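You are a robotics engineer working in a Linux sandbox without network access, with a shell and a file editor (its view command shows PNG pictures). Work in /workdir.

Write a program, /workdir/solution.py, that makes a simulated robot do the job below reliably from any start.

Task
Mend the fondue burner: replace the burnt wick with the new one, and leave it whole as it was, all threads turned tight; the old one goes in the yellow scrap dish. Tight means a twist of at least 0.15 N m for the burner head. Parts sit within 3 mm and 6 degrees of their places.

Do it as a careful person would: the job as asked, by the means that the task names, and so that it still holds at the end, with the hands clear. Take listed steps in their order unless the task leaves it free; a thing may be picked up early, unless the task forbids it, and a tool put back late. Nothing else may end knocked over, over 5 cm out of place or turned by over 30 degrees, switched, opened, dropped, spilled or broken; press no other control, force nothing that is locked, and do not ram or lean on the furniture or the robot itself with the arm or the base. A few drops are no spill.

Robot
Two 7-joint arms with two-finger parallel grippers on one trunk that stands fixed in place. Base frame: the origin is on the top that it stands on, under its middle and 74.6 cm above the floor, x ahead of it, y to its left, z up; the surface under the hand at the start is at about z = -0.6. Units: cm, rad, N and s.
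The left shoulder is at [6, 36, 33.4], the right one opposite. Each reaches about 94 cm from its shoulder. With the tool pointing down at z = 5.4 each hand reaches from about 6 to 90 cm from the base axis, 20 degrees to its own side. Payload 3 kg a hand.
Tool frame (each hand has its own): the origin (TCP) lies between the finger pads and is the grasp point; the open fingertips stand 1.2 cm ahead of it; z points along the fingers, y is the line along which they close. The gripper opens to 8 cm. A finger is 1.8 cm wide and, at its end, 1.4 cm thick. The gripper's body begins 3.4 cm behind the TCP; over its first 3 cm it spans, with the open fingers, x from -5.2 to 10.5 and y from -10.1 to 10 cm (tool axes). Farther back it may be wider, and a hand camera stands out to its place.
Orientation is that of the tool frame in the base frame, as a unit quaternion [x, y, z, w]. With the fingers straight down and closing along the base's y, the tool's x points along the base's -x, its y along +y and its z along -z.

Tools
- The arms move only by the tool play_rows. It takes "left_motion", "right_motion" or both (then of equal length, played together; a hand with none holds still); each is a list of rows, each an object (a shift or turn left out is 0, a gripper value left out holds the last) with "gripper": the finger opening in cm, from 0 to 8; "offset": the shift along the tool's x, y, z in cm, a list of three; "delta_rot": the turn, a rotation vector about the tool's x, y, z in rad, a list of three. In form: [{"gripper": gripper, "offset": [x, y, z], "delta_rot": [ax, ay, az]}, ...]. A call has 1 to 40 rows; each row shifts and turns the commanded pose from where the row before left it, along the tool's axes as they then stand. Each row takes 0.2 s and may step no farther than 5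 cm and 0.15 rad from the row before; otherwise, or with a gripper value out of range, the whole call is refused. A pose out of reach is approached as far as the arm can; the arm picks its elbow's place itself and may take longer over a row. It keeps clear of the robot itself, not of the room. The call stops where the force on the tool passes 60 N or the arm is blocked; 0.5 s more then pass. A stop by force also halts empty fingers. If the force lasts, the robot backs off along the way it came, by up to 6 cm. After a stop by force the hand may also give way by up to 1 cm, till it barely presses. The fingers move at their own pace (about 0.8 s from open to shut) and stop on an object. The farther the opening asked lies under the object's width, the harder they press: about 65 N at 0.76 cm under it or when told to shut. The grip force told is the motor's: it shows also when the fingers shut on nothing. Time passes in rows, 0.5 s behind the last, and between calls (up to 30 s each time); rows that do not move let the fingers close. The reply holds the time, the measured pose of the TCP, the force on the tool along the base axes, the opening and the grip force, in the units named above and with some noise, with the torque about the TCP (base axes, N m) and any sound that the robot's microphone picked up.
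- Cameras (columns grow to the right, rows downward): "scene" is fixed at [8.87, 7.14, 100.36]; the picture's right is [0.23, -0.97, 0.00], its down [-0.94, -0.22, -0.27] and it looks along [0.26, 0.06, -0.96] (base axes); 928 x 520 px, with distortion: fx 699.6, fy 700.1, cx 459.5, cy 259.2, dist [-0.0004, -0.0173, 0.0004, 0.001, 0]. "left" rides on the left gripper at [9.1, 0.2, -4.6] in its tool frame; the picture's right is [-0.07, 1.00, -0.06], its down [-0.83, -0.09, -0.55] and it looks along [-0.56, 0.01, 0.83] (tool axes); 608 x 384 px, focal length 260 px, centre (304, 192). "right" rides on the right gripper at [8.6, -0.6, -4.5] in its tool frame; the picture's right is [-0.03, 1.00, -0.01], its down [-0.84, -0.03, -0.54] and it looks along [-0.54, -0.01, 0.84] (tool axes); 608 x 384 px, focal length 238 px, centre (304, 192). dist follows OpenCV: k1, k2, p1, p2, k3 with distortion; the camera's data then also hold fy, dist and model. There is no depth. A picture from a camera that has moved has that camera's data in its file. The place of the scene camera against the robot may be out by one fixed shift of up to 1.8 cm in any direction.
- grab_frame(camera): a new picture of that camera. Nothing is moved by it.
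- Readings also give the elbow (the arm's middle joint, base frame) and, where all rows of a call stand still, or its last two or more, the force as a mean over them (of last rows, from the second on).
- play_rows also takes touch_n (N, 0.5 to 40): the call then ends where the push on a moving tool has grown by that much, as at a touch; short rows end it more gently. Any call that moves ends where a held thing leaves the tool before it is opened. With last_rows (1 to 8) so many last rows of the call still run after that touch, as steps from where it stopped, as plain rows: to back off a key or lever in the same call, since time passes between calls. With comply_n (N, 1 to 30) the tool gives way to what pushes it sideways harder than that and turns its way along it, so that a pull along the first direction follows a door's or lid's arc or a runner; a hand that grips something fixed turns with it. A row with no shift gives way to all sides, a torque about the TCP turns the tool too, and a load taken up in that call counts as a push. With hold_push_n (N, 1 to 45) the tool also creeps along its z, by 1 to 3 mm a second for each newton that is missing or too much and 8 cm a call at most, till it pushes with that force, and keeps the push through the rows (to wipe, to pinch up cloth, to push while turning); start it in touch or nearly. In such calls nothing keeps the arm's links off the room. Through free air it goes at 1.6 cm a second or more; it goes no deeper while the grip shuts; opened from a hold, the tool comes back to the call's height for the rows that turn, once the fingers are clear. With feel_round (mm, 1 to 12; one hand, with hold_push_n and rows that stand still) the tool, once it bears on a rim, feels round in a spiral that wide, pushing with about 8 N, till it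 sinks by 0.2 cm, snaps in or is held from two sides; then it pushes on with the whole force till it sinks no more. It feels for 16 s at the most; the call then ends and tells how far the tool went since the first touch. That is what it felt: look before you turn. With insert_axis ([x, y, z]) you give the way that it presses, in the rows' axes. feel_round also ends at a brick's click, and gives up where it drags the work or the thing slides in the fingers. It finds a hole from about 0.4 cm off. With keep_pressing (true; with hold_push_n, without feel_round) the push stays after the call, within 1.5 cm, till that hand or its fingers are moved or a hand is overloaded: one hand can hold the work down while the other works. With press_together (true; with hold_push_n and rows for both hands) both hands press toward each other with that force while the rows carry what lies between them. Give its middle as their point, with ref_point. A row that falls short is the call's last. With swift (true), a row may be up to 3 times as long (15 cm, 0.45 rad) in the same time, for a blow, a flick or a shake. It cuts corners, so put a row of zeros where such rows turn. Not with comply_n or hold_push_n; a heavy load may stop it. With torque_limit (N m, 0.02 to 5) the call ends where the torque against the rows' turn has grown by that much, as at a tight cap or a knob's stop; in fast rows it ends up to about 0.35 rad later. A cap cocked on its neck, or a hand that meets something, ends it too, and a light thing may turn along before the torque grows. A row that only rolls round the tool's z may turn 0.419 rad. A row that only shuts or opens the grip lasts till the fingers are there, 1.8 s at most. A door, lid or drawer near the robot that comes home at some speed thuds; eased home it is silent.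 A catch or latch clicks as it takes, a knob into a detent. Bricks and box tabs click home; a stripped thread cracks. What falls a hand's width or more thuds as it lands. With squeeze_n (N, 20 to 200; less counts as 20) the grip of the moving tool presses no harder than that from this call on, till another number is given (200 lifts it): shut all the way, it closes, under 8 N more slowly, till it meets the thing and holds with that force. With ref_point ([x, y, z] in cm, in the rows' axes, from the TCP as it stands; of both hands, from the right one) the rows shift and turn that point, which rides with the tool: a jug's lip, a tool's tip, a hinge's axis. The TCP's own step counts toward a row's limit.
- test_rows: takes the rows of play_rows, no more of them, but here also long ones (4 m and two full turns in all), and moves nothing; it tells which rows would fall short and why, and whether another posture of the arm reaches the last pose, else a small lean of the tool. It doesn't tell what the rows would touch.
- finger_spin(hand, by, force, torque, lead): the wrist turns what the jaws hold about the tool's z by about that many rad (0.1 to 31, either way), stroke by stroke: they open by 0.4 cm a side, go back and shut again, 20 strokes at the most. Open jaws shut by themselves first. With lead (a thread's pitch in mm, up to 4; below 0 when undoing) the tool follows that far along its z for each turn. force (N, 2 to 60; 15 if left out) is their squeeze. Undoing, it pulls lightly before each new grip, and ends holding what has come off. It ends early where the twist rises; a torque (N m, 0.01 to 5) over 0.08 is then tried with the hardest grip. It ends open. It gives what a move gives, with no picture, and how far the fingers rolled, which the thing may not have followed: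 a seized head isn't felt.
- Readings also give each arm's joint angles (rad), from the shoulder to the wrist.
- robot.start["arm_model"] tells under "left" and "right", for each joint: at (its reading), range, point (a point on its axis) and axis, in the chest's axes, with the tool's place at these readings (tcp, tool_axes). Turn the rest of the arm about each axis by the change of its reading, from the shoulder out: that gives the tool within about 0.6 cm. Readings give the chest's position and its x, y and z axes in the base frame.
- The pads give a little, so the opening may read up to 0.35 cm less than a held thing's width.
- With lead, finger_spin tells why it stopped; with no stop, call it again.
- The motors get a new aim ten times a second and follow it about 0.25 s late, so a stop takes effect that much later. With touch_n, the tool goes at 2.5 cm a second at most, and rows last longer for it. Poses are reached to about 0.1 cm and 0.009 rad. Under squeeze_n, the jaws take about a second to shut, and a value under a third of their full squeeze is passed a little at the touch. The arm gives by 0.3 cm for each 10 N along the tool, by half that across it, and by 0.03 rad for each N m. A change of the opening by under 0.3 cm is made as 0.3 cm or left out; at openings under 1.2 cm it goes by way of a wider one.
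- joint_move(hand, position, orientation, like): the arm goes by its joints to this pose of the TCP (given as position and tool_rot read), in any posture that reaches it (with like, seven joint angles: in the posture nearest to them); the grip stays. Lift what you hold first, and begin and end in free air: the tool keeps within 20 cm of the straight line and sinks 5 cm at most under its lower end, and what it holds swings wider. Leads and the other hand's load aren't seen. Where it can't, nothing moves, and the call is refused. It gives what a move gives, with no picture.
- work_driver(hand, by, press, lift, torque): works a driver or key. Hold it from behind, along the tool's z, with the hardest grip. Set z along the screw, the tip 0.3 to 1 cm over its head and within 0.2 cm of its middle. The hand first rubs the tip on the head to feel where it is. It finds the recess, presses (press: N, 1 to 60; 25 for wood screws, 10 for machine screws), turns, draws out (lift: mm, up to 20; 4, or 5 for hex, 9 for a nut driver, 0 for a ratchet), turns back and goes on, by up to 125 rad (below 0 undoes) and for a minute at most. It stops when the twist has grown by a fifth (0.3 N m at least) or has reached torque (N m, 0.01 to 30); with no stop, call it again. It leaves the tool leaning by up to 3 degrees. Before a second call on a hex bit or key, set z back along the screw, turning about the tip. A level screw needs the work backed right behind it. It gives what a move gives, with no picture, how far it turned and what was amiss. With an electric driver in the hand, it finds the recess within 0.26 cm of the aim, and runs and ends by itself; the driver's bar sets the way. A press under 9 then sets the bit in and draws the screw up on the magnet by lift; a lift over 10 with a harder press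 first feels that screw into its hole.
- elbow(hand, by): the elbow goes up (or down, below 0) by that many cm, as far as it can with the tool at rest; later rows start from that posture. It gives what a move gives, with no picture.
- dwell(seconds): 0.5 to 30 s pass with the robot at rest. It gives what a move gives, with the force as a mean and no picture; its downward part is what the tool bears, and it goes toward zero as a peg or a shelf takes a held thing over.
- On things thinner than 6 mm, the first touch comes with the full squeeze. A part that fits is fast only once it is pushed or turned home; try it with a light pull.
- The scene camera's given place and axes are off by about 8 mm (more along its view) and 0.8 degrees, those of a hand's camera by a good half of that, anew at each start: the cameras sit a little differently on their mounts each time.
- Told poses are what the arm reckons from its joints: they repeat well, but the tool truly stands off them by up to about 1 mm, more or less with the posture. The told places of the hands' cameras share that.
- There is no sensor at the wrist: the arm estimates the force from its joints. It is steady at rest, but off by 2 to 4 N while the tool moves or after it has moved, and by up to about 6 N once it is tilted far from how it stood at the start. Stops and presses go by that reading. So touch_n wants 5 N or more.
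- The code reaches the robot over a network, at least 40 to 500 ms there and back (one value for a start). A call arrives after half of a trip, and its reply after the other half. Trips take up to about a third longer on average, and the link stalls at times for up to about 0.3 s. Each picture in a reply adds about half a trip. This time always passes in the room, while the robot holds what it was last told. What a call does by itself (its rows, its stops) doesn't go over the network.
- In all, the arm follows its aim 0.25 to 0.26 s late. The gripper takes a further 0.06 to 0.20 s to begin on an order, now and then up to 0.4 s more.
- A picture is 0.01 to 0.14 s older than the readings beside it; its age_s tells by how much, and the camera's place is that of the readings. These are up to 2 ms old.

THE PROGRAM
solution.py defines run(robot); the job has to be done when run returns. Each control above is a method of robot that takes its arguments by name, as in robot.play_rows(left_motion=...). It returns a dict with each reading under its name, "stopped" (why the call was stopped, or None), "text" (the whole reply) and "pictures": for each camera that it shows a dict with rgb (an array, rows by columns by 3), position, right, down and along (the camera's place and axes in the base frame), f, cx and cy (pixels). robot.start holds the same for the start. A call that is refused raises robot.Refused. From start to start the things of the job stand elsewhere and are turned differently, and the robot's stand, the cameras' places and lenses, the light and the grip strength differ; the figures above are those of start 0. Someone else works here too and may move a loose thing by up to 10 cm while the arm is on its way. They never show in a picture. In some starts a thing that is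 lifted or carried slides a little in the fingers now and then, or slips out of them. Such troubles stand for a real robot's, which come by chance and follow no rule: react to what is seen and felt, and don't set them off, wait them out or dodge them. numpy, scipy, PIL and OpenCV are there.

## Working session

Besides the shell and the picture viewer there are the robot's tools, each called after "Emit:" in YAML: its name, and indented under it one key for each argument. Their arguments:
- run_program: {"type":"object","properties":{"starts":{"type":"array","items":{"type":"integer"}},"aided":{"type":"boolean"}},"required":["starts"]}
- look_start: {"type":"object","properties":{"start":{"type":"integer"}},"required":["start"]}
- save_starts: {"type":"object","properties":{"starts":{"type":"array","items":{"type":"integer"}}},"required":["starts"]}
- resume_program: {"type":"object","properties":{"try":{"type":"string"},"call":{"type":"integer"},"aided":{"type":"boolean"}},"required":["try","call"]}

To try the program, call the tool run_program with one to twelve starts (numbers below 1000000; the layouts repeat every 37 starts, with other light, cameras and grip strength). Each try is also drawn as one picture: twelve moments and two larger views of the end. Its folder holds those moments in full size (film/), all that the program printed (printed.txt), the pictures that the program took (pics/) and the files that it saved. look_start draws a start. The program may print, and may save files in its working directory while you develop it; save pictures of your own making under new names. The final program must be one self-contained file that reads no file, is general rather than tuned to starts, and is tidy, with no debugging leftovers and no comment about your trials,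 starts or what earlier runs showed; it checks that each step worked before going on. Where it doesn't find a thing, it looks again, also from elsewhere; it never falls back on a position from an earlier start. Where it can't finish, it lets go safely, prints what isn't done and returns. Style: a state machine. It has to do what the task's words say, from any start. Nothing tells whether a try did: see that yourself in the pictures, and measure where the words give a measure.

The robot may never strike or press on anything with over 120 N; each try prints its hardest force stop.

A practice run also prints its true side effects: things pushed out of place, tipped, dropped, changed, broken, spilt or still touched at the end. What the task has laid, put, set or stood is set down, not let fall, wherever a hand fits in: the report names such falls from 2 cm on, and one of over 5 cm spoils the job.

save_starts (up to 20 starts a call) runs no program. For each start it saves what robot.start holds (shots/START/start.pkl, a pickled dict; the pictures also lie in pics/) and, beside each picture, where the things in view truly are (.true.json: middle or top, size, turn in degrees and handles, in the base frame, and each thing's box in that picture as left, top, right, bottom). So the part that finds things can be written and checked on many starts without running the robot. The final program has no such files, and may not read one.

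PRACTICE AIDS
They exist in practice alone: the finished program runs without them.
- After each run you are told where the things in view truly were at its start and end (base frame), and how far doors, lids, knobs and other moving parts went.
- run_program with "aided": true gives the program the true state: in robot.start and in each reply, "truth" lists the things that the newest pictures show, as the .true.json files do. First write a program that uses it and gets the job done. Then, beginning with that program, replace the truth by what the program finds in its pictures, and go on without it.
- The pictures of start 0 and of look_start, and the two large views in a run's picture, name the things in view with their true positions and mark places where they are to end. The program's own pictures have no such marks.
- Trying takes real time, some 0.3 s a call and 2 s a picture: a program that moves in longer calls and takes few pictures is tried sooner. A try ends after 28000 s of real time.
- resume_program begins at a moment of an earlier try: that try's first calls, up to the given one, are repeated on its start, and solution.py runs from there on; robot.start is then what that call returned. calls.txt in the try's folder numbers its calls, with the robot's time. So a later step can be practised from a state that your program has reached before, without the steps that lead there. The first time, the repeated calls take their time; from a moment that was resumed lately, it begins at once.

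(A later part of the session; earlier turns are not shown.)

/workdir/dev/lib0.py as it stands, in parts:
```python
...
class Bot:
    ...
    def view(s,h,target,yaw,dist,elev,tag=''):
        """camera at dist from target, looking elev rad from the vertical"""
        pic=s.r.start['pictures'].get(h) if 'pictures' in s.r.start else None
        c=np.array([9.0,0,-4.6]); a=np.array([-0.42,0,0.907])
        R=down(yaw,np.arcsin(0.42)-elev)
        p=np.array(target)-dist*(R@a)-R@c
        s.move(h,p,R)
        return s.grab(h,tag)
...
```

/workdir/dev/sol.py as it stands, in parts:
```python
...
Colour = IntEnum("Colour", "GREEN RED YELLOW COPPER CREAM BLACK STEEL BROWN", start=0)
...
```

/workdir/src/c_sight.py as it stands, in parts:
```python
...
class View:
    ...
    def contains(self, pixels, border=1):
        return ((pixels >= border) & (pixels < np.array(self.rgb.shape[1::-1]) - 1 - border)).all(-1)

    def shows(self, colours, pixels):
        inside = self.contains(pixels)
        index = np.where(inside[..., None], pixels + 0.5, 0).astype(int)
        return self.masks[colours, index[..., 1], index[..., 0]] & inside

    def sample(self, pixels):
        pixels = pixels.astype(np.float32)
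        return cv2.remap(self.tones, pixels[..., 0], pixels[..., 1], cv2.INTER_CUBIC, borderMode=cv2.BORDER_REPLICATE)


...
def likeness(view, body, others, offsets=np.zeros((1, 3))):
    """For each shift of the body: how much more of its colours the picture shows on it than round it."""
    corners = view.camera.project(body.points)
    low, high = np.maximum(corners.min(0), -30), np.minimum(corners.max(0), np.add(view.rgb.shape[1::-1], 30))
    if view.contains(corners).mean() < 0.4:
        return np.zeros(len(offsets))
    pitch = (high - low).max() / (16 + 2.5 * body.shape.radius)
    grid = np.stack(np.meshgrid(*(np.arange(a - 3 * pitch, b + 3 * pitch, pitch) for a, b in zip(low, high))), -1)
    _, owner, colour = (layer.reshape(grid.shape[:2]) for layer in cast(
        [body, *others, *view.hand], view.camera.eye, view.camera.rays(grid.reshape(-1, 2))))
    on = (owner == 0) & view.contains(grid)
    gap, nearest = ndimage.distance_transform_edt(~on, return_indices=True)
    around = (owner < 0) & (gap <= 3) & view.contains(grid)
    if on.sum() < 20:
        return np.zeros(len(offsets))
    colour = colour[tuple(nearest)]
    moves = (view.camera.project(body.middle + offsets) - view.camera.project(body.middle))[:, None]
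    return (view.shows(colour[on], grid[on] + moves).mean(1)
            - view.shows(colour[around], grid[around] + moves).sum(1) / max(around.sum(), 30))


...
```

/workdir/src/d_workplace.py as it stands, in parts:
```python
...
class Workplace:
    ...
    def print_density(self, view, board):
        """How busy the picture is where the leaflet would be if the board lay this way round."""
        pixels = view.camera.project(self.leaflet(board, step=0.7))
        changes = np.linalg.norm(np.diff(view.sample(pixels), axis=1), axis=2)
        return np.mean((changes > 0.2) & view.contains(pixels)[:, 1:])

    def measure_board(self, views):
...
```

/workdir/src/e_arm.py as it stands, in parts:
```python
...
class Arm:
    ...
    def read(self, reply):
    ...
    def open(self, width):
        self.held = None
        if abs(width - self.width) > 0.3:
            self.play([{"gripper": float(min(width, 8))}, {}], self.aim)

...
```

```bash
                lost, self.held = self.held, None
                raise Mishap(f"the {lost} slipped out of the fingers")

    def hold(self, name, held_pose):
        self.held, self.held_pose = name, held_pose
        self.things[name] = self.things[name]._replace(pose=self.pose @ held_pose)

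    def ease(self, points):
        """How far inside the ring in which the tool can point down a place lies."""
        radius = flat_distance(points, self.shoulder)
        return np.minimum(radius - 34, 75 - radius)

    def easy_yaw(self, point):
        """The yaw that leaves the wrist in the middle of its range."""
        return bearing(point - self.shoulder) - 0.8 * self.outward

    def wind_up(self, tool):
        return wrap(bearing(tool[:3, 1]) - np.pi / 2 - self.easy_yaw(tool[:3, 3]))

    def way(self, goals, step, twist=0.14):
        """Poses from the present aim through the goals, swinging round the shoulder and keeping the wrist in range."""
        poses = [self.aim]
        for end in goals:
            start = poses[-1]
            near, far = start[:3, 3] - self.shoulder, end[:3, 3] - self.shoulder
            sweep = wrap(bearing(far) - bearing(near))
            spin = sweep + self.wind_up(end) - self.wind_up(start)
            lean = rotvec_of(start[:3, :3].T @ turn(-spin * UP) @ end[:3, :3])
            stretch = turn(-sweep * UP) @ far - near
            length = np.hypot(np.linalg.norm(stretch), sweep * np.linalg.norm([near[:2], far[:2]], axis=1).max())
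            count = int(max(length / step, (abs(spin) + np.linalg.norm(lean)) / twist)) + 1
            poses += [pose(self.shoulder + turn(share * sweep * UP) @ (near + share * stretch),
                           turn(share * spin * UP) @ start[:3, :3] @ turn(share * lean))
                      for share in np.arange(1, count + 1) / count]
        return poses[1:]

    def rows_to(self, poses):
        steps = [inverse(before) @ after for before, after in zip([self.aim, *poses], poses)]
        return [{"offset": step[:3, 3].tolist(), "delta_rot": rotvec_of(step[:3, :3]).tolist()} for step in steps]

    def can_reach(self, *goals):
        rows = self.rows_to(self.way(goals, step=15, twist=0.6))
        return "fall short" not in self.robot.test_rows(**{f"{self.side}_motion": rows})["text"]

    def play(self, rows, aim=None, **options):
        """Play rows that should end at the aim. The aim is kept, drawn a little toward the reading, unless missed."""
        self.read(self.robot.play_rows(**{f"{self.side}_motion": rows}, **options))
        if aim is not None and not self.stopped and self.is_at(aim):
            error = inverse(aim) @ self.pose
            self.aim = aim @ pose(0.2 * error[:3, 3], turn(0.2 * rotvec_of(error[:3, :3])))

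    def is_at(self, goal):
        distance, angle = apart(goal, self.pose)
        return distance < 0.3 and angle < 0.03

    def follow(self, poses, **options):
        for first in range(0, len(poses), ROWS_PER_CALL):
            stretch = poses[first:first + ROWS_PER_CALL]
            self.play(self.rows_to(stretch), stretch[-1], **options)
            if self.stopped or not self.is_at(stretch[-1]):
                break

    def move(self, *goals, step=STEADY):
        """Go through free air."""
        self.follow(self.way(goals, step) + [goals[-1]])
        if not self.stopped and not self.is_at(goals[-1]) and apart(goals[-1], self.pose)[0] < 2:
            self.follow(self.way(goals[-1:], step) + [goals[-1]])
        if self.stopped or apart(goals[-1], self.pose)[0] > 0.6:
            raise Mishap(f"the {self.side} hand did not get to where it was sent: {self.stopped or 'out of reach'}")

    def feel_to(self, goal, slow_for=1.2):
        """Go toward a pose till the tool bears on something. Tells whether it did."""
        distance = apart(goal, self.aim)[0]
        early = shifted(goal, (self.aim[:3, 3] - goal[:3, 3]) * min(1, slow_for / max(distance, 0.01)))
        for end, step, touch in ((early, GENTLE, 8), (goal, CREEP, 6)):
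            self.follow(self.way([end], step), touch_n=touch)
        return bool(self.stopped)

    def press(self, rows, push, **options):
        """Play rows while pushing along the tool, then ease off. Tells how they ended, and the twist at their end."""
        self.play(rows, hold_push_n=push, **options)
        outcome = self.stopped, self.twist
        self.aim = backed_off(self.pose, -ARM_GIVE * max(self.push - 2, 0))
        self.play(self.rows_to(self.way([self.pose], GENTLE)))
        return outcome

    def spin(self, **how):
        self.read(self.robot.finger_spin(hand=self.side, **how))

    def open(self, width):
        self.held = None
        if abs(width - self.width) > 0.3:
            self.play([{"gripper": float(min(width, 8))}, {}], self.aim)

    def shut(self, squeeze):
        self.play([{"gripper": 0}, {}], self.aim, squeeze_n=squeeze)
        self.held_width = self.width

    def raise_elbow(self):
        if abs(self.joints[2]) > 0.8:
            self.read(self.robot.elbow(hand=self.side, by=20))

    def overhead(self, point):
        return pose((point[0], point[1], OVERHEAD), pointing_down(self.easy_yaw(point)))

    def fly_to(self, point):
        """Go up, above all that stands on the table, and across."""
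        self.move(at_height(self.aim, OVERHEAD), self.overhead(point), step=BRISK)

    def withdraw(self):
        self.fly_to(self.shoulder + 38 * heading(0.55 * self.outward))

    def look(self):
        picture = self.robot.grab_frame(camera=self.side)["pictures"][self.side]
        return View(picture, self.camera_error, [Body(fingers(self.width), self.pose)])


E
cat > src/f_handling.py <<'E'
# ---------------------------------------------------------------- handling

LOOK_FROM, HOVER, ABOVE_SEAT = 14.0, 4.0, 3.2
YAWS = np.arange(0, 2 * np.pi, np.pi / 18)

# From where a hand's camera is calibrated on the burner: turn of the wrist, lean, and distance of the TCP.
CALIBRATION_VIEWS = ((0.0, 0.3, 25), (1.4, 0.3, 19), (0.8, 0.0, 12), (-0.5, 0.3, 12), (-1.4, 0.0, 18))


class Handler:
    """Looks for things, picks them up and puts them down, with one arm at work and the other out of the way."""

    def __init__(self, robot):
        self.robot = robot
        self.place = Workplace()
        self.arms = [Arm(robot, side, self.place.things) for side in ("left", "right")]
        self.arm = None

    # ---- choosing an arm

    def use(self, arm):
        if arm is not self.arm:
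            if self.arm:
                self.arm.withdraw()
            self.arm = arm
            arm.fly_to(self.place.things[STAND].position)
        arm.raise_elbow()
        if not arm.calibrated:
            self.calibrate()

    def use_arm_for(self, *points):
        self.use(max(self.arms, key=lambda arm: min(arm.ease(points).min(), 3) + 2 * (arm is self.arm)))

    def calibrate(self):
        """Find the camera's error, and the burner's place and size, from several pictures of the burner."""
        arm, place = self.arm, self.place
        first = not any(each.calibrated for each in self.arms)
        middle, views = place.body(STAND).middle, []
        for wind_up, lean, distance in CALIBRATION_VIEWS:
            arm.move(backed_off(pose(middle, pointing_down(arm.easy_yaw(middle) + wind_up, lean)), distance), step=BRISK)
            views.append(self.look())
        spread = spreads((1, 1, 0.8 if first else 0.1), (0, 0, 0.1), size=0.04 * first,
                         camera=(0.5, 0.5, 0.5, 0.012, 0.012, 0.012, 0.004))
        for guess in place.sightings(STAND, views[0], middle, 2 * TILE)[:3]:
            match = fit(views, guess, [], spread, ((24, 11), *FROM_AFAR, FROM_AFAR[-1]))
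            if match.score > FITS_WELL:
                break
        else:
            raise Mishap("the pictures of the burner do not agree")
        place.things[STAND], arm.camera_error, arm.calibrated = match.body, match.camera_error, True
        if first:
            for view in views:
                view.camera = view.camera.corrected(match.camera_error)
            place.measure_board(views)

    # ---- planning

    def gaps(self, tool, jaws, obstacles):
        """How far the hand's body and the fingers stay from the things round them and from the ground."""
        obstacles = obstacles[flat_distance(obstacles, tool[:3, 3]) < 25]
        bodies = Body(PALM, tool), Body(jaws, tool)
        lowest = [points[points[:, 2] < points[:, 2].min() + 1.5] for points in (body.points for body in bodies)]
        return [min(body.gap_to(obstacles), np.min(points[:, 2] - self.place.level(points)))
                for body, points in zip(bodies, lowest)]

    def choose(self, options, opening, but=None):
        """Of (cost, tool pose) pairs, the best pose that is clear of all things but one and within reach."""
        arm, jaws, obstacles = self.arm, fingers(opening), self.place.obstacles(but)
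        tools, costs = [], []
        for cost, tool in options:
            if abs(arm.wind_up(tool)) < 2.4:
                palm_gap, finger_gap = self.gaps(tool, jaws, obstacles)
                if palm_gap > 0.4 and finger_gap > -0.1:
                    tools.append(tool)
                    costs.append(cost + 0.1 * arm.wind_up(tool) ** 2 + 0.1 * apart(tool, arm.aim)[1]
                                 - 0.3 * min(palm_gap, 3) - 0.5 * min(finger_gap, 1))
        costs = np.array(costs)
        for _ in range(min(len(tools), 60)):
            best = costs.argmin()
            if arm.can_reach(backed_off(tools[best], 2 * HOVER), backed_off(tools[best], -0.5)):
                return tools[best]
            costs += [0.4 * (apart(tool, tools[best])[1] < 0.4) for tool in tools]
            costs[best] = np.inf
        raise Mishap(f"there is no room for the {arm.side} hand there")

    def plan_grasp(self, name):
        kind, body = KINDS[name], self.place.body(name)
        if kind.period:
            grasps = [(0, pose(apply(body.matrix @ frame, kind.grip), (body.pose @ frame)[:3, :3] @ pointing_down(0)))
                      for frame in all_round(3)]
            return self.choose(grasps, kind.opening, name)
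        axis = body.pose[:3, 2] * (-1 if kind.two_way and body.pose[2, 2] < 0 else 1)
        tipped, grasps = turn(swing(UP, axis)), []
        grip = body.middle + (kind.grip[2] - kind.shape.height / 2) * body.scale * axis
        for yaw, lean in product(YAWS + bearing(self.place.things[STAND].pose[:3, 0]), 0.15 * np.arange(-4, 5)):
            grasps.append((3 * abs(lean), pose(grip, tipped @ pointing_down(yaw, lean))))
        return self.choose(grasps, kind.opening, name)

    def upright_at(self, spot, yaw, share=1.0):
        """The tool pose that stands the held thing on a spot, righted by the given share."""
        arm = self.arm
        axes = pointing_down(yaw) @ turn(share * swing(arm.held_pose[:3, 2], -UP))
        body = self.place.things[arm.held]._replace(pose=pose(axes=axes) @ arm.held_pose)
        return body.resting_at(spot).pose @ inverse(arm.held_pose)

    def plan_seating(self):
        name = self.arm.held
        seat = self.place.seated(name)
        if KINDS[name].period:
            tools = [seat.pose @ frame @ inverse(self.arm.held_pose) for frame in all_round(3)]
        else:
            tools = [self.upright_at(seat.position, yaw) for yaw in YAWS + bearing(seat.pose[:3, 0])]
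        return self.choose([(0, tool) for tool in tools], self.arm.width + 1, name)

    def travel(self, goal):
        """Go to a pose, rising as far as it takes to pass over the burner and all else with what is held."""
        arm, stand = self.arm, self.place.things[STAND]
        lid = Tube(Colour.STEEL, PLATE.radius, *[KINDS[STAND].shape.height] * 2).surface()
        obstacles = np.vstack([self.place.obstacles(arm.held), apply(stand.matrix, lid)])
        moving = [Body(PALM, np.eye(4)), Body(fingers(arm.width), np.eye(4))]
        moving += [self.place.things[arm.held]._replace(pose=arm.held_pose)] if arm.held else []

        def safe_height(tool):
            near = obstacles[flat_distance(obstacles, tool[:3, 3]) < 18]
            for z in np.arange(near[:, 2].max(initial=0) + 8, tool[2, 3] - 1, -1.0):
                if min(body.moved(at_height(tool, max(z, tool[2, 3]))).gap_to(near) for body in moving) < 1.0:
                    return z + 1
            return tool[2, 3]

        way = [arm.aim, *arm.way([goal], 2.5)]
        heights = ndimage.maximum_filter1d([safe_height(tool) for tool in way], 3)
        heights = np.minimum(np.maximum.accumulate(heights), np.maximum.accumulate(heights[::-1])[::-1])
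        arm.move(*map(at_height, way, heights), goal, step=2.6)

    # ---- looking

    def look(self):
        view = self.arm.look()
        view.balance(self.place.board_points())
        return view

    def scene_view(self):
        view = View(self.robot.grab_frame(camera="scene")["pictures"]["scene"])
        if self.place.board is not None:
            view.balance(self.place.board_points())
        return view

    def look_at(self, point, distance=LOOK_FROM):
        options = [(2 * lean, backed_off(pose(point, pointing_down(yaw, lean)), distance))
                   for yaw, lean in product(YAWS[::2], (0, 0.25, 0.5))]
        self.travel(self.choose(options, self.arm.width))
        return self.look()

    def wide_views(self):
        """Pictures that take in much: the scene camera's, then the hand's from high over the board."""
        yield self.scene_view()
        for along in (0, 0.6, -0.6):
            point = apply(self.place.board, (-4, along * self.place.board_half[1], 0))
            self.use_arm_for(point)
            yield self.look_at(point, 30)

    def places_to_try(self, name):
        """Where to look for a thing: where it was last, then wherever the wide pictures show its like."""
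        place, tried = self.place, []
        if name in place.things:
            yield place.things[name]
        for view in self.wide_views():
            count = len(tried)
            for body in place.sightings(name, view, place.board[:3, 3], 45, tumbled=False):
                new = all(flat_distance(body.position, point) > 6 for point in tried)
                before_leaflet = apply(inverse(place.board), body.position)[0] < place.board_half[0] + 3
                if new and before_leaflet and len(tried) < count + 2:
                    tried.append(body.position)
                    yield body

    def find(self, name):
        """Bring a hand over a thing and see how it lies. Gives the picture."""
        place = self.place
        for guess in self.places_to_try(name):
            place.things[name] = guess
            for _ in range(3):
                top = place.ground(place.things[name].middle, name) + KINDS[name].shape.height * UP
                self.use_arm_for(top, place.things[STAND].position)
                view = self.look_at(top, 10 if name == STAND else LOOK_FROM)
                if not place.spot(name, view):
                    break
                if flat_distance(place.things[name].middle, top) < 4:
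                    return view
        raise Mishap(f"the {name} is nowhere to be seen")

    def check_hold(self, view):
        """See how the held thing sits in the fingers now."""
        arm = self.arm
        body, others = self.place.things[arm.held], self.place.all_but(arm.held)
        roll = 0.02 if KINDS[arm.held].period else 0
        kept = fit([view], body, others, spreads((0.03, 0.03, 0.03), (0.005, 0.005, roll)), FROM_NEAR, arm.pose)
        slid = fit([view], body, others, spreads((0.4, 0.05, 0.4), (0.02, 0.2, roll)), FROM_AFAR, arm.pose)
        best = slid if slid.score > kept.score + 0.05 else kept
        arm.hold(arm.held, inverse(arm.pose) @ best.body.pose)

    # ---- picking up and putting down

    def grasp(self, name):
        """Shut the fingers on a thing, after a look from above and one from close by."""
        kind, place = KINDS[name], self.place
        subject = STAND if name in place.mounted else name
        from_above = self.find(subject)
        arm = self.arm
        arm.open(kind.opening)
        self.travel(backed_off(self.plan_grasp(name), HOVER))
        if not place.confirm(subject, [from_above, self.look()]):
            raise Mishap(f"the {subject} is no longer where it was")
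        tool = self.plan_grasp(name)
        arm.move(backed_off(tool, HOVER - 1))
        touched = arm.feel_to(backed_off(tool, -0.5 if name == HEAD else 0))
        if touched and apart(arm.pose, tool)[0] > 0.45:
            raise Mishap(f"the fingers met something before they were round the {name}")
        if touched:
            arm.move(backed_off(arm.aim, 0.08))
        arm.shut(kind.squeeze)
        if abs(arm.width - kind.width * place.things[STAND].scale) > 0.35:
            raise Mishap(f"the fingers did not get hold of the {name}")

    def take(self, name):
        """Note that the grasped thing now goes with the hand, in the middle between the fingers."""
        self.place.unmount(name)
        body = self.place.things[name].moved(inverse(self.arm.pose))
        self.arm.hold(name, shifted(body.pose, (0, -body.middle[1], 0)))

    def lift(self):
        arm = self.arm
        arm.follow(arm.way([shifted(arm.aim, ABOVE_SEAT * UP)], GENTLE))
        if arm.stopped or arm.push < -8:
            arm.feel_to(shifted(arm.aim, -ABOVE_SEAT * UP))
            name, arm.held = arm.held, None
            raise Mishap(f"the {name} does not come free")

    def pick_up(self, name):
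        if self.arm.held != name:
            self.grasp(name)
            self.take(name)
            self.lift()

    def let_go(self):
        arm = self.arm
        arm.open(arm.width + 1.0)
        arm.move(backed_off(arm.aim, HOVER), step=2 * GENTLE)

    def set_down(self, spots):
        """Stand the held thing on the handiest of some spots."""
        arm = self.arm

        def plan():
            return self.choose([(0.3 * rank, self.upright_at(spot, yaw))
                                for (rank, spot), yaw in product(enumerate(spots), YAWS[::2])], arm.width + 1, arm.held)

        self.travel(shifted(plan(), ABOVE_SEAT * UP))
        self.check_hold(self.look())
        tool = plan()
        arm.move(shifted(tool, ABOVE_SEAT * UP))
        touched = arm.feel_to(shifted(tool, -0.8 * UP), slow_for=1.6)
        if not touched or arm.pose[2, 3] > tool[2, 3] + 1.0:
            raise Mishap(f"the {arm.held} did not come down on the spot")
        self.let_go()

    def put_aside(self):
        spots = self.place.free_spots(self.arm.held)
        self.set_down(spots[self.arm.ease(spots) > 0][:36:12])

    def put_in_dish(self):
        place = self.place
        for _ in range(3):
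            floor = place.things[DISH].position + DISH_FLOOR * UP
            self.travel(self.choose([(0, self.upright_at(floor + 8 * UP, yaw)) for yaw in YAWS[::2]],
                                    self.arm.width, self.arm.held))
            if place.spot(DISH, self.look()) and flat_distance(floor, place.things[DISH].position) < 4:
                return self.set_down([place.things[DISH].position + DISH_FLOOR * UP])
        raise Mishap("the dish is no longer where it was")

    def lower_onto_seat(self, short_by=0.0):
        """Bring the held part over the burner, line it up by sight, and lower it till it bears."""
        arm, place, name = self.arm, self.place, self.arm.held
        over_pins = max(KINDS[STAND].shape.height + 2 - KINDS[name].seat, ABOVE_SEAT)
        self.travel(shifted(self.plan_seating(), over_pins * UP))
        for height, then in ((over_pins, ABOVE_SEAT), (ABOVE_SEAT, ABOVE_SEAT - 0.4)):
            view = self.look()
            self.check_hold(view)
            if not place.spot(STAND, view):
                raise Mishap("the burner is no longer where it was")
            tool = self.plan_seating()
            arm.move(shifted(tool, height * UP), shifted(tool, then * UP))

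        def too_high():
            return place.things[name].position[2] > place.seated(name).position[2] + short_by + 0.25

        arm.feel_to(shifted(tool, -0.5 * UP), slow_for=2.4)
        if too_high():
            arm.press([{}] * 3, 10, feel_round=3)
        if too_high():
            raise Mishap(f"the {name} does not go down onto its seat")

    def is_seated(self, name):
        """Look at a part from close by and from higher up, and tell whether it sits where it belongs."""
        arm, place = self.arm, self.place
        views = [self.look()]
        arm.move(backed_off(arm.aim, 7))
        views.append(self.look())
        place.things[name] = place.seated(name)
        if not (place.confirm(STAND, views) and place.confirm(name, views)):
            return False
        body = place.things[name]
        return np.linalg.norm(body.middle - place.seated(name).middle) < 0.28 and tilt_of(body.pose) < 0.09


E
cat > src/g_machine.py <<'E'
# ---------------------------------------------------------------- the job

class State(Enum):
    SURVEY = "find the burner, the dish and the new wick"
    REMOVE_SUPPORT = "lift off the pot support"
    REMOVE_SNUFFER = "lift off the snuffer"
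    LOOSEN_HEAD = "loosen the burner head"
    REMOVE_HEAD = "unscrew the burner head"
    SCRAP_WICK = "put the burnt wick in the scrap dish"
    FIT_WICK = "put the new wick in"
    FIT_HEAD = "screw the burner head on"
    TIGHTEN_HEAD = "tighten the burner head"
    FIT_SNUFFER = "put the snuffer back"
    FIT_SUPPORT = "put the pot support back"
    CLEAR_HANDS = "take the hands away"
    DONE = "done"


TRIES_PER_STATE = 6
HOLD_DOWN = 30  # the push that keeps the loose stand from turning with the head
TIGHTENING_TWIST = 0.35  # N m; well over the 0.15 asked for, since the reading is rough


def roll(angle, rows):
    return [{"delta_rot": [0, 0, angle / rows]}] * rows


class Job:
    """The state machine. Each state's method does one step, checks it and names the next state."""

    def __init__(self, robot):
        self.hands = Handler(robot)
        self.place = self.hands.place

    def run(self):
        state, failures = State.SURVEY, Counter()
        while state is not State.DONE:
            try:
                state = getattr(self, state.name.lower())()
            except (Mishap, self.hands.robot.Refused) as trouble:
                print(f"Trying to {state.value}: {trouble}.")
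                failures[state] += 1
                if failures[state] == TRIES_PER_STATE:
                    return self.give_up(state)
                self.safely(self.back_away)
        print("The new wick is in, the burner is whole with its head tight, and the burnt wick is in the dish.")

    def safely(self, action):
        try:
            action()
        except (Mishap, self.hands.robot.Refused) as trouble:
            print(f"While getting clear: {trouble}.")

    def back_away(self):
        arm = self.hands.arm
        if arm and arm.pose[2, 3] < 20:
            if not arm.held and 0.5 < arm.width < arm.held_width + 0.5:
                arm.open(arm.width + 1.0)
            arm.move(shifted(arm.aim, HOVER * UP), step=2 * GENTLE)

    def give_up(self, state):
        hands = self.hands
        self.safely(self.back_away)
        if hands.arm and hands.arm.held:
            self.safely(hands.put_aside)
        if hands.arm:
            self.safely(hands.arm.withdraw)
        steps = list(State)
        print("Not done: " + "; ".join(step.value for step in steps[steps.index(state):-1]) + ".")

    def survey(self):
        hands, place = self.hands, self.place
        hands.arm = None
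        for arm in hands.arms:
            arm.withdraw()
        view = hands.scene_view()
        if not place.find_burner(view):
            raise Mishap("the burner is nowhere to be seen")
        for name in (DISH, NEW_WICK):
            place.things.pop(name, None)
            place.things[name] = next(hands.places_to_try(name))
        room = place.free_spots(SUPPORT)
        burner = place.things[STAND].position
        hands.use(max(hands.arms, key=lambda arm: (arm.ease(burner) > 0, np.sum(arm.ease(room) > 0))))
        return State.REMOVE_SUPPORT

    def remove_support(self):
        self.hands.pick_up(SUPPORT)
        self.hands.put_aside()
        return State.REMOVE_SNUFFER

    def remove_snuffer(self):
        self.hands.pick_up(SNUFFER)
        self.hands.put_aside()
        return State.LOOSEN_HEAD

    def loosen_head(self):
        self.hands.grasp(HEAD)
        self.hands.arm.press([{}] * 6 + roll(-0.8, 12), HOLD_DOWN)
        self.hands.let_go()
        return State.REMOVE_HEAD

    def remove_head(self):
        hands = self.hands
        if HEAD in self.place.mounted:
            hands.grasp(HEAD)
            hands.arm.spin(by=-25, force=40, lead=-THREAD_PITCH_MM, torque=1.0)
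            if "come off" not in hands.arm.stopped:
                raise Mishap("the burner head has not come off its thread")
            hands.take(HEAD)
            hands.arm.hold(HEAD, at_height(hands.arm.held_pose, KINDS[HEAD].grip[2] * self.place.things[HEAD].scale))
            hands.lift()
        hands.pick_up(HEAD)
        hands.put_aside()
        return State.SCRAP_WICK

    def scrap_wick(self):
        hands, place = self.hands, self.place
        if not hands.arm.held:
            hands.find(DISH)
        hands.pick_up(OLD_WICK)
        hands.put_in_dish()
        hands.find(OLD_WICK)
        if not place.in_dish(OLD_WICK):
            raise Mishap("the burnt wick is not in the dish")
        return State.FIT_WICK

    def fit(self, name):
        hands = self.hands
        hands.pick_up(name)
        if tilt_of(-hands.arm.held_pose) > 0.2:
            hands.put_aside()
            hands.pick_up(name)
        hands.lower_onto_seat()
        hands.let_go()
        if not hands.is_seated(name):
            raise Mishap(f"the {name} does not sit right")
        self.place.mount(name)

    def fit_wick(self):
        self.fit(NEW_WICK)
        return State.FIT_HEAD

    def fit_head(self):
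        hands = self.hands
        hands.pick_up(HEAD)
        hands.lower_onto_seat(short_by=THREAD_LENGTH)
        hands.arm.held = None
        hands.arm.spin(by=20, force=40, lead=THREAD_PITCH_MM, torque=0.08)
        hands.let_go()
        if not hands.is_seated(HEAD):
            raise Mishap("the burner head has not run down its thread")
        self.place.mount(HEAD)
        return State.TIGHTEN_HEAD

    def tighten_head(self):
        hands = self.hands
        hands.grasp(HEAD)
        arm = hands.arm
        for _ in range(4):
            slack = arm.twist
            stopped, twist = arm.press([{}] * 6 + roll(0.5, 34), HOLD_DOWN, torque_limit=TIGHTENING_TWIST)
            print("twist", slack, twist, stopped)
            if "torque" in stopped:
                hands.let_go()
                return State.FIT_SNUFFER
        raise Mishap("the burner head is not tight yet")

    def fit_snuffer(self):
        self.fit(SNUFFER)
        return State.FIT_SUPPORT

    def fit_support(self):
        self.fit(SUPPORT)
        return State.CLEAR_HANDS

    def clear_hands(self):
        self.hands.arm.withdraw()
        return State.DONE


def run(robot):
    Job(robot).run()
E
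cat > dev/tail.py <<'E'


# ======================= development wrapper (never part of the final file)
import pickle as _pk, time as _tm, traceback as _tb, sys as _sys
_real_run = run
class _Log:
    def __init__(s, robot):
        s._r = robot; s.start = robot.start; s.Refused = robot.Refused; s.log = [('start', {}, robot.start)]
    def __getattr__(s, name):
        def call(**k):
            try: rep = getattr(s._r, name)(**k)
            except s._r.Refused as e:
                s.log.append((name, k, str(e))); raise
            s.log.append((name, k, rep)); return rep
        return call
def run(robot):
    r = _Log(robot); t0 = _tm.process_time()
    try: _real_run(r)
    except Exception: print(_tb.format_exc()[-900:])
    finally:
        print('calls', len(r.log), 'cpu', round(_tm.process_time() - t0))
        _pk.dump(r.log, open('log.pkl', 'wb'))
E
cat > build.sh <<'E'
#!/bin/bash
cd /workdir; cat src/*.py > dev/sol.py
if [ "$1" = final ]; then cp dev/sol.py solution.py; else cat dev/sol.py dev/tail.py $1 > solution.py; fi
python -m py_compile solution.py && wc -l solution.py
E
chmod +x build.sh; ./build.sh; df -h /workdir | tail -1
cat > dev/t_scene.py <<'E'
import sys; sys.path.insert(0,'/workdir/dev')
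from sol import *
import pickle,json,time,os
def true_pose(th):
    y=np.radians(th['yaw']+90); c=np.array(th['centre'],float); c[2]=th['foot_top_z'][0]
    if th['name']=='pot support': c-=1.1*heading(y)
    return pose(c,turn(y*UP))
for s in sorted(map(int,sys.argv[1:] or os.listdir('/workdir/shots'))):
    st=pickle.load(open(f'/workdir/shots/{s}/start.pkl','rb')); T={}
    for c in ('scene','left','right'):
        for t in json.load(open(f'/workdir/shots/{s}/pics/000_{c}.true.json'))['things']: T[t['name']]=t
    t0=time.time(); v=View(st['pictures']['scene']); w=Workplace()
    if not w.find_burner(v): print(s,'no burner'); continue
    h=T.get('burner head') or T.get('snuffer') or T.get('pot support'); M=true_pose(h) if h else np.eye(4)
    out='%d stand %.1f board %s yaw %.2f half %s dens %.2f %.2f'%(s,flat_distance(M[:3,3],w.things[STAND].position),np.round(apply(inverse(M),w.board[:3,3])[:2],1),wrap(bearing(w.board[:3,0])-bearing(M[:3,0])),np.round(w.board_half,1),w.print_density(v,w.board),w.print_density(v,w.board@pose(axes=turn(np.pi*UP))))
    v.balance(w.board_points())
    for n in (DISH,NEW_WICK):
        c=[b for b in w.sightings(n,v,w.board[:3,3],45,tumbled=False) if apply(inverse(w.board),b.position)[0]<w.board_half[0]+3]
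        if c:
            o=[b for b in c if flat_distance(b.position,c[0].position)>6]
            out+=' | %s err %.1f like %.2f next %.2f'%(n[-4:],flat_distance(c[0].position,T[n]['centre']) if n in T else -1,likeness(v,c[0],w.all_but(n))[0],likeness(v,o[0],w.all_but(n))[0] if o else 0)
            w.things[n]=c[0]
        else: out+=' | none'
    print(out,'%.1fs'%(time.time()-t0))
E
python dev/t_scene.py
```

```text
1373 solution.py
/dev/vda        252G  1.8G   80G   3% /
0 stand 2.2 board [-2.  -0.7] yaw 0.01 half [13.9 33.5] dens 0.19 0.02 | dish err 2.3 like 0.92 next 0.00 | wick err 1.9 like 0.83 next 0.21 3.0s
1 stand 0.4 board [-0.2  1.2] yaw -0.01 half [13.9 32.9] dens 0.20 0.05 | dish err 0.9 like 0.94 next 0.41 | wick err 1.2 like 0.82 next 0.45 4.2s
2 stand 1.5 board [0.9 0.8] yaw 0.02 half [13.7 33.4] dens 0.19 0.05 | dish err 0.8 like 0.93 next 0.52 | wick err 15.2 like 0.49 next 0.49 5.5s
3 stand 1.6 board [0.8 2.1] yaw 0.00 half [13.  29.1] dens 0.23 0.04 | dish err 1.7 like 0.87 next 0.43 | wick err 1.5 like 0.68 next 0.46 6.0s
4 stand 2.5 board [ 0.5 -2.9] yaw 0.00 half [13.8 33.4] dens 0.15 0.06 | dish err 3.4 like 0.88 next 0.48 | wick err 3.2 like 0.67 next 0.34 9.8s
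5 stand 2.1 board [-2.2  0.4] yaw -0.01 half [13.2 33.2] dens 0.23 0.01 | dish err 1.9 like 0.91 next 0.54 | wick err 1.9 like 0.87 next 0.25 8.6s
6 stand 2.3 board [-2.   1.3] yaw -0.01 half [13.1 33. ] dens 0.24 0.05 | dish err 1.8 like 0.94 next 0.00 | wick err 1.9 like 0.82 next 0.55 2.3s
7 stand 0.4 board [-0.2 -0.6] yaw 0.00 half [13.6 32.6] dens 0.17 0.05 | dish err 1.1 like 0.74 next 0.00 | wick err 1.1 like 0.80 next 0.54 1.0s
8 stand 0.3 board [ 0.3 -0.4] yaw -0.01 half [13.3 32.6] dens 0.20 0.01 | dish err 0.7 like 0.86 next 0.50 | wick err 0.8 like 0.73 next 0.51 9.4s
9 stand 2.1 board [0.  1.4] yaw 0.00 half [14.  32.5] dens 0.18 0.05 | dish err 1.3 like 0.67 next 0.50 | wick err 1.6 like 0.83 next 0.43 8.5s
10 stand 1.7 board [1.  0.7] yaw -0.00 half [13.9 34.2] dens 0.17 0.06 | dish err 1.7 like 0.76 next 0.55 | wick err 1.4 like 0.76 next 0.31 4.0s
11 stand 0.1 board [-0.2 -0.2] yaw -0.01 half [14.1 33.5] dens 0.21 0.05 | dish err 0.2 like 0.74 next 0.55 | wick err 0.4 like 0.80 next 0.37 6.0s
12 stand 0.9 board [0.4 0. ] yaw -0.01 half [13.5 31.9] dens 0.24 0.01 | dish err 0.8 like 0.92 next 0.00 | wick err 0.5 like 0.76 next 0.40 0.9s
13 stand 2.1 board [-2.2  0.4] yaw -0.01 half [14.  33.6] dens 0.23 0.01 | dish err 2.1 like 0.89 next 0.00 | wick err 2.3 like 0.80 next 0.36 1.7s
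14 stand 1.1 board [ 0.3 -1.6] yaw 0.00 half [14. 34.] dens 0.18 0.04 | dish err 1.3 like 0.87 next 0.00 | wick err 1.1 like 0.83 next 0.30 1.1s
15 stand 1.3 board [-0.3  0.9] yaw -0.00 half [13.  29.7] dens 0.22 0.02 | dish err 1.5 like 0.84 next 0.00 | wick err 1.0 like 0.83 next 0.00 1.9s
16 no burner
17 stand 1.9 board [-1.4 -0.8] yaw 0.00 half [13.9 33.2] dens 0.19 0.05 | dish err 1.3 like 0.90 next 0.50 | wick err 1.2 like 0.82 next 0.37 8.8s
18 stand 0.4 board [ 0.2 -0.6] yaw 0.01 half [13.8 32.5] dens 0.20 0.05 | dish err 1.0 like 0.82 next 0.00 | wick err 0.6 like 0.86 next 0.43 1.6s
19 stand 1.3 board [-1.5  0.8] yaw -0.02 half [12.9 33. ] dens 0.19 0.15 | dish err 1.0 like 0.89 next 0.59 | wick err 1.1 like 0.81 next 0.52 8.3s
20 stand 1.3 board [ 0.6 -0.9] yaw 0.00 half [13.6 33.7] dens 0.21 0.18 | dish err 0.9 like 0.73 next 0.61 | wick err 0.8 like 0.68 next 0.53 8.6s
21 stand 1.5 board [0.6 7.5] yaw 0.01 half [13.6 24.7] dens 0.24 0.00 | dish err 1.8 like 0.89 next 0.43 | wick err 1.6 like 0.78 next 0.32 4.5s
22 stand 2.8 board [ 2.8 -1. ] yaw 0.00 half [13.9 33.9] dens 0.18 0.02 | dish err -1.0 like 0.87 next 0.00 | wick err 2.6 like 0.69 next 0.37 1.7s
23 stand 0.8 board [ 1.  -0.6] yaw 0.01 half [13.7 31.7] dens 0.19 0.01 | dish err 1.3 like 0.78 next 0.44 | wick err 1.1 like 0.90 next 0.34 8.9s
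24 stand 3.0 board [-2.4  1.3] yaw -0.01 half [13.6 32.1] dens 0.21 0.05 | dish err 2.5 like 0.87 next 0.00 | wick err 2.2 like 0.83 next 0.37 1.3s
25 stand 1.3 board [ 0.8 -1.4] yaw 0.02 half [13.2 32. ] dens 0.17 0.02 | dish err 1.9 like 0.85 next 0.00 | wick err 2.0 like 0.87 next 0.40 4.0s
26 stand 3.5 board [-4.1 -0.4] yaw 0.02 half [13.2 33.1] dens 0.23 0.14 | dish err 4.4 like 0.85 next 0.44 | wick err 4.1 like 0.76 next 0.36 9.4s
27 stand 2.2 board [2.  0.6] yaw -0.00 half [13.  33.3] dens 0.20 0.05 | dish err 2.1 like 0.84 next 0.00 | wick err 2.3 like 0.91 next 0.45 2.1s
28 stand 4.8 board [-2.5 -3.3] yaw -0.01 half [13.2 33.6] dens 0.21 0.01 | dish err 3.9 like 0.91 next 0.00 | wick err 3.6 like 0.79 next 0.50 1.0s
29 stand 3.0 board [2.6 0. ] yaw 0.24 half [20.8 33. ] dens 0.27 0.11 | dish err 3.3 like 0.83 next 0.51 | wick err 4.5 like 0.54 next 0.42 4.5s
30 stand 3.3 board [ 1.9 -2.3] yaw -0.01 half [13.6 32.5] dens 0.21 0.05 | dish err 3.1 like 0.84 next 0.00 | wick err 2.8 like 0.80 next 0.48 1.1s
31 stand 1.1 board [ 0.1 -1. ] yaw 0.01 half [13.3 32.9] dens 0.20 0.04 | dish err 1.0 like 0.83 next 0.00 | wick err 0.9 like 0.76 next 0.32 1.0s
32 stand 4.1 board [-2.7  3.4] yaw 0.00 half [13.5 31.6] dens 0.25 0.03 | dish err 3.6 like 0.87 next 0.00 | wick err 2.0 like 0.58 next 0.50 1.9s
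33 stand 2.8 board [ 0.8 -2. ] yaw 0.00 half [13.6 32.5] dens 0.17 0.13 | dish err 2.4 like 0.84 next 0.00 | wick err 2.2 like 0.79 next 0.46 2.3s
34 stand 1.1 board [1.2 0.3] yaw -0.01 half [14.2 32.9] dens 0.16 0.03 | dish err 1.1 like 0.89 next 0.00 | wick err 1.1 like 0.87 next 0.33 1.2s
35 stand 1.7 board [ 1.6 -1.3] yaw -0.01 half [13.4 33.8] dens 0.20 0.05 | dish err 2.0 like 0.65 next 0.00 | wick err 2.1 like 0.86 next 0.47 1.0s
36 stand 1.0 board [ 0.5 -0.9] yaw -0.00 half [13.4 32.3] dens 0.19 0.01 | dish err 0.6 like 0.73 next 0.00 | wick err 1.4 like 0.89 next 0.44 2.8s
37 stand 0.5 board [ 0.2 -0.7] yaw 0.00 half [14.  33.6] dens 0.23 0.03 | dish err 0.9 like 0.89 next 0.00 | wick err 0.9 like 0.90 next 0.49 2.7s
41 stand 0.8 board [0.  0.3] yaw 0.00 half [13.8 33.3] dens 0.18 0.06 | dish err 0.1 like 0.84 next 0.00 | wick err 0.4 like 0.68 next 0.52 1.2s
53 no burner
```

```bash
cd /workdir && wc -l src/* && python - <<'E'
import re
def sub(f,a,b):
    s=open(f).read(); assert s.count(a)==1,(f,a,s.count(a)); open(f,'w').write(s.replace(a,b))
sub('src/c_sight.py','''    return (view.shows(colour[on], grid[on] + moves).mean(1)
            - view.shows(colour[around], grid[around] + moves).sum(1) / max(around.sum(), 30))
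''','''    spill = view.shows(colour[around], grid[around] + moves).sum(1) / max(around.sum(), 30)
    return view.shows(colour[on], grid[on] + moves).mean(1) * (1 - spill) ** 2
''')
sub('src/c_sight.py','how much more of its colours the picture shows on it than round it.','how far, from 0 to 1, the picture shows its colours on it and not round it.')
sub('src/d_workplace.py','''        changes = np.linalg.norm(np.diff(view.sample(pixels), axis=1), axis=2)
        return np.mean((changes > 0.2) & view.contains(pixels)[:, 1:])
''','''        paper = ndimage.binary_dilation(view.shows(Colour.CREAM, pixels), iterations=2)
        return np.mean(paper & view.shows(Colour.RED, pixels))
''')
E
cat > dev/ed.py <<'E'
def sub(f,a,b):
    import glob
    f=glob.glob('/workdir/src/'+f+'*')[0] if len(f)==1 else f
    s=open(f).read(); assert s.count(a)==1,(f,a,s.count(a)); open(f,'w').write(s.replace(a,b))
E
./build.sh; python dev/t_scene.py | cut -d' ' -f1,2,3,7-
```

```text
  256 src/a_geometry.py
   63 src/b_things.py
  180 src/c_sight.py
  197 src/d_workplace.py
  158 src/e_arm.py
  314 src/f_handling.py
  183 src/g_machine.py
 1351 total
1373 solution.py
0 stand 2.2 -0.7] yaw 0.01 half [13.9 33.5] dens 0.03 0.00 | dish err 2.3 like 0.86 next 0.00 | wick err 1.9 like 0.80 next 0.42 2.8s
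1 stand 0.4 1.2] yaw -0.01 half [13.9 32.9] dens 0.03 0.00 | dish err 0.9 like 0.92 next 0.34 | wick err 1.2 like 0.69 next 0.36 4.1s
2 stand 1.5 yaw 0.02 half [13.7 33.4] dens 0.03 0.00 | dish err 0.8 like 0.93 next 0.49 | wick err 0.8 like 0.49 next 0.37 5.5s
3 stand 1.6 yaw 0.00 half [13.  29.1] dens 0.06 0.00 | dish err 1.7 like 0.82 next 0.36 | wick err 1.5 like 0.68 next 0.34 5.9s
4 stand 2.5 -2.9] yaw 0.00 half [13.8 33.4] dens 0.03 0.00 | dish err 3.4 like 0.82 next 0.32 | wick err 3.2 like 0.51 next 0.30 10.1s
5 stand 2.1 0.4] yaw -0.01 half [13.2 33.2] dens 0.04 0.00 | dish err 1.9 like 0.86 next 0.37 | wick err 1.9 like 0.86 next 0.22 8.4s
6 stand 2.3  1.3] yaw -0.01 half [13.1 33. ] dens 0.04 0.00 | dish err 1.8 like 0.94 next 0.00 | wick err 1.9 like 0.80 next 0.38 2.3s
7 stand 0.4 yaw 0.00 half [13.6 32.6] dens 0.05 0.00 | dish err 1.1 like 0.55 next 0.00 | wick err 1.1 like 0.71 next 0.35 0.9s
8 stand 0.3 -0.4] yaw -0.01 half [13.3 32.6] dens 0.05 0.00 | dish err 0.7 like 0.78 next 0.38 | wick err 0.5 like 0.69 next 0.37 9.7s
9 stand 2.1 1.4] yaw 0.00 half [14.  32.5] dens 0.03 0.00 | dish err 1.3 like 0.46 next 0.40 | wick err 1.6 like 0.78 next 0.44 8.7s
10 stand 1.7 0.7] yaw -0.00 half [13.9 34.2] dens 0.05 0.00 | dish err 1.7 like 0.58 next 0.55 | wick err 1.4 like 0.71 next 0.27 4.4s
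11 stand 0.1 yaw -0.01 half [14.1 33.5] dens 0.04 0.00 | dish err 0.2 like 0.56 next 0.53 | wick err 0.4 like 0.78 next 0.33 6.3s
12 stand 0.9 ] yaw -0.01 half [13.5 31.9] dens 0.05 0.00 | dish err 0.8 like 0.87 next 0.00 | wick err 0.5 like 0.65 next 0.38 0.9s
13 stand 2.1 0.4] yaw -0.01 half [14.  33.6] dens 0.07 0.00 | dish err 2.1 like 0.80 next 0.00 | wick err 2.3 like 0.75 next 0.19 1.7s
14 stand 1.1 -1.6] yaw 0.00 half [14. 34.] dens 0.06 0.00 | dish err 1.3 like 0.77 next 0.00 | wick err 1.1 like 0.70 next 0.19 1.2s
15 stand 1.3 0.9] yaw -0.00 half [13.  29.7] dens 0.07 0.00 | dish err 1.5 like 0.72 next 0.00 | wick err 1.0 like 0.81 next 0.00 1.9s
16 no burner
17 stand 1.9 yaw 0.00 half [13.9 33.2] dens 0.03 0.00 | dish err 1.3 like 0.84 next 0.36 | wick err 1.2 like 0.79 next 0.26 9.1s
18 stand 0.4 -0.6] yaw 0.01 half [13.8 32.5] dens 0.07 0.00 | dish err 0.8 like 0.63 next 0.21 | wick err 0.6 like 0.83 next 0.36 1.7s
19 stand 1.3 0.8] yaw -0.02 half [12.9 33. ] dens 0.06 0.00 | dish err 1.0 like 0.88 next 0.59 | wick err 1.1 like 0.73 next 0.42 8.6s
20 stand 1.3 -0.9] yaw 0.00 half [13.6 33.7] dens 0.03 0.00 | dish err 0.9 like 0.54 next 0.44 | wick err 0.8 like 0.58 next 0.43 9.1s
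21 stand 1.5 yaw 0.01 half [13.6 24.7] dens 0.03 0.00 | dish err 1.8 like 0.84 next 0.29 | wick err 1.6 like 0.73 next 0.25 4.5s
22 stand 2.8 -1. ] yaw 0.00 half [13.9 33.9] dens 0.06 0.00 | dish err -1.0 like 0.78 next 0.00 | wick err 2.6 like 0.54 next 0.33 1.7s
23 stand 0.8  -0.6] yaw 0.01 half [13.7 31.7] dens 0.08 0.00 | dish err 1.3 like 0.62 next 0.31 | wick err 1.1 like 0.88 next 0.00 8.9s
24 stand 3.0 1.3] yaw -0.01 half [13.6 32.1] dens 0.05 0.00 | dish err 2.5 like 0.78 next 0.00 | wick err 2.2 like 0.73 next 0.22 1.4s
25 stand 1.3 -1.4] yaw 0.02 half [13.2 32. ] dens 0.02 0.00 | dish err 1.9 like 0.76 next 0.22 | wick err 2.0 like 0.80 next 0.31 4.3s
26 stand 3.5 yaw 0.02 half [13.2 33.1] dens 0.03 0.00 | dish err 4.4 like 0.73 next 0.34 | wick err 4.1 like 0.70 next 0.36 9.4s
27 stand 2.2 0.6] yaw -0.00 half [13.  33.3] dens 0.05 0.00 | dish err 2.1 like 0.72 next 0.00 | wick err 2.3 like 0.89 next 0.34 2.0s
28 stand 4.8 yaw -0.01 half [13.2 33.6] dens 0.04 0.00 | dish err 3.9 like 0.83 next 0.00 | wick err 3.6 like 0.71 next 0.44 1.0s
29 stand 3.0 ] yaw 0.24 half [20.8 33. ] dens 0.00 0.00 | dish err 3.3 like 0.77 next 0.41 | wick err 4.5 like 0.54 next 0.34 4.5s
30 stand 3.3 -2.3] yaw -0.01 half [13.6 32.5] dens 0.05 0.00 | dish err 2.7 like 0.71 next 0.00 | wick err 2.8 like 0.70 next 0.38 1.1s
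31 stand 1.1 -1. ] yaw 0.01 half [13.3 32.9] dens 0.04 0.00 | dish err 1.0 like 0.71 next 0.00 | wick err 0.9 like 0.72 next 0.33 1.0s
32 stand 4.1 3.4] yaw 0.00 half [13.5 31.6] dens 0.03 0.00 | dish err 3.6 like 0.87 next 0.00 | wick err 2.0 like 0.58 next 0.48 2.0s
33 stand 2.8 -2. ] yaw 0.00 half [13.6 32.5] dens 0.02 0.00 | dish err 2.4 like 0.71 next 0.00 | wick err 2.2 like 0.78 next 0.44 2.4s
34 stand 1.1 yaw -0.01 half [14.2 32.9] dens 0.04 0.00 | dish err 1.1 like 0.83 next 0.00 | wick err 1.1 like 0.85 next 0.16 1.2s
35 stand 1.7 -1.3] yaw -0.01 half [13.4 33.8] dens 0.08 0.00 | dish err 2.0 like 0.43 next 0.00 | wick err 2.1 like 0.82 next 0.14 1.0s
36 stand 1.0 -0.9] yaw -0.00 half [13.4 32.3] dens 0.05 0.00 | dish err 0.6 like 0.54 next 0.00 | wick err 1.4 like 0.82 next 0.35 2.9s
37 stand 0.5 -0.7] yaw 0.00 half [14.  33.6] dens 0.07 0.00 | dish err 0.9 like 0.81 next 0.00 | wick err 0.9 like 0.89 next 0.29 2.8s
41 stand 0.8 0.3] yaw 0.00 half [13.8 33.3] dens 0.08 0.01 | dish err 0.1 like 0.74 next 0.00 | wick err 0.4 like 0.46 next 0.39 1.2s
53 no burner
```

Emit:
run_program:
  starts: [0,17,20]
  aided: true

```text
start 0: the program ran to its end; ended at 220 s after 96 calls; force stops 0; side effects: fb head is still touched; picture: runs/013_start0/film.png
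truly, at the start (base frame, cm): new wick middle [28.9, 20.5, 2.0], turned 20.0 degrees; snuffer middle [35.2, 0.4, 7.4], turned -93.0 degrees; pot support middle [36.3, 0.3, 9.6], turned -93.0 degrees; burner head middle [35.2, 0.4, 4.9], turned -93.0 degrees; yellow scrap dish top [40.8, 22.6, 1.0], turned -110.0 degrees; fondue burner leaflet middle [63.1, 10.8, 12.7], turned -96.0 degrees; scrap dish middle [40.8, 22.6, 1.6], turned 70.0 degrees
truly, at the end (base frame, cm): new wick middle [28.9, 20.5, 2.0], turned 20.0 degrees; snuffer middle [23.6, -28.1, 1.9], turned -92.0 degrees; pot support middle [35.2, -19.9, 1.2], turned -90.0 degrees; burner head middle [44.0, 13.5, 41.6], turned 45.0 degrees; burnt wick middle [35.5, 0.3, 3.9], turned -92.0 degrees; yellow scrap dish top [40.8, 22.6, 1.0], turned -110.0 degrees; fondue burner leaflet middle [63.1, 10.8, 12.7], turned -96.0 degrees; scrap dish middle [40.8, 22.6, 1.6], turned 70.0 degrees
Trying to unscrew the burner head: there is no room for the left hand there.
Trying to unscrew the burner head: there is no room for the left hand there.
Trying to unscrew the burner head: there is no room for the left hand there.
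Trying to unscrew the burner head: there is no room for the left hand there.
Trying to unscrew the burner head: there is no room for the left hand there.
Trying to unscrew the burner head: there is no room for the left hand there.
While getting clear: there is no room for the left hand there.
While getting clear: the left hand did not get to where it was sent: out of reach.
Not done: unscrew the burner head; put the burnt wick in the scrap dish; put the new wick in; screw the burner head on; tighten the burner head; put the snuffer back; put the pot support back; take the hands away.
calls 97 cpu 10

start 17: the program ran to its end; ended at 189 s after 96 calls; force stops 1, the hardest at 60 N; side effects: fb head is still touched; picture: runs/013_start17/film.png
truly, at the start (base frame, cm): new wick middle [11.7, 23.9, 1.0], turned -154.0 degrees; snuffer middle [31.0, 9.1, 7.6], turned -82.0 degrees; pot support middle [32.2, 9.3, 10.0], turned -82.0 degrees; burner head middle [31.0, 9.1, 5.1], turned -82.0 degrees; yellow scrap dish top [29.2, 27.0, 1.1], turned -172.0 degrees; fondue burner leaflet middle [57.9, 17.5, 12.8], turned -79.0 degrees; burner stand middle [31.0, 9.1, 5.6], turned -82.0 degrees; green work board middle [31.0, 9.1, 0.1], turned -82.0 degrees; scrap dish middle [29.2, 27.0, 1.7], turned 8.0 degrees
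truly, at the end (base frame, cm): new wick middle [11.7, 23.9, 1.0], turned -154.0 degrees; snuffer middle [28.5, -21.5, 2.1], turned -92.0 degrees; pot support middle [35.1, -10.7, 1.3], turned -90.0 degrees; burner head middle [38.3, 55.9, 41.6], turned 1.0 degrees; burnt wick middle [31.0, 9.2, 4.1], turned -82.0 degrees; yellow scrap dish top [29.2, 27.0, 1.1], turned -172.0 degrees
Trying to unscrew the burner head: there is no room for the left hand there.
Trying to unscrew the burner head: there is no room for the left hand there.
Trying to unscrew the burner head: there is no room for the left hand there.
Trying to unscrew the burner head: there is no room for the left hand there.
Trying to unscrew the burner head: there is no room for the left hand there.
Trying to unscrew the burner head: there is no room for the left hand there.
While getting clear: there is no room for the left hand there.
Not done: unscrew the burner head; put the burnt wick in the scrap dish; put the new wick in; screw the burner head on; tighten the burner head; put the snuffer back; put the pot support back; take the hands away.
calls 97 cpu 16

start 20: the program ran to its end; ended at 422 s after 209 calls; force stops 0; side effects: none; picture: runs/013_start20/film.png
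truly, at the start (base frame, cm): new wick middle [61.2, -11.6, 1.2], turned -97.0 degrees; snuffer middle [39.1, -17.3, 7.8], turned 150.0 degrees; pot support middle [38.5, -18.3, 10.1], turned 150.0 degrees; burner head middle [39.1, -17.3, 5.4], turned 150.0 degrees; yellow scrap dish top [58.4, -32.1, 1.4], turned 158.0 degrees; fondue burner leaflet middle [35.6, -47.8, 13.1], turned 150.0 degrees; burner stand middle [39.1, -17.3, 5.8], turned 150.0 degrees; green work board middle [39.1, -17.3, 0.4], turned 150.0 degrees; scrap dish middle [58.4, -32.1, 2.0], turned -22.0 degrees
truly, at the end (base frame, cm): new wick middle [19.4, 4.4, 2.4], turned -55.0 degrees; snuffer middle [33.9, -4.2, 2.3], turned 145.0 degrees; pot support middle [21.1, -8.4, 1.6], turned 150.0 degrees; burner head middle [54.1, -15.4, 2.9], turned 155.0 degrees; burnt wick middle [58.6, -32.2, 2.8], turned 150.0 degrees; yellow scrap dish top [58.4, -32.1, 1.4], turned 158.0 degrees; fondue burner leaflet middle [36.4, -47.1, 13.1], turned 147.0 degrees
Trying to put the new wick in: the new wick does not sit right.
Trying to put the new wick in: the new wick is no longer where it was.
Trying to put the new wick in: there is no room for the right hand there.
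Trying to put the new wick in: there is no room for the right hand there.
Trying to put the new wick in: there is no room for the right hand there.
Trying to put the new wick in: there is no room for the right hand there.
Not done: put the new wick in; screw the burner head on; tighten the burner head; put the snuffer back; put the pot support back; take the hands away.
calls 210 cpu 28
```

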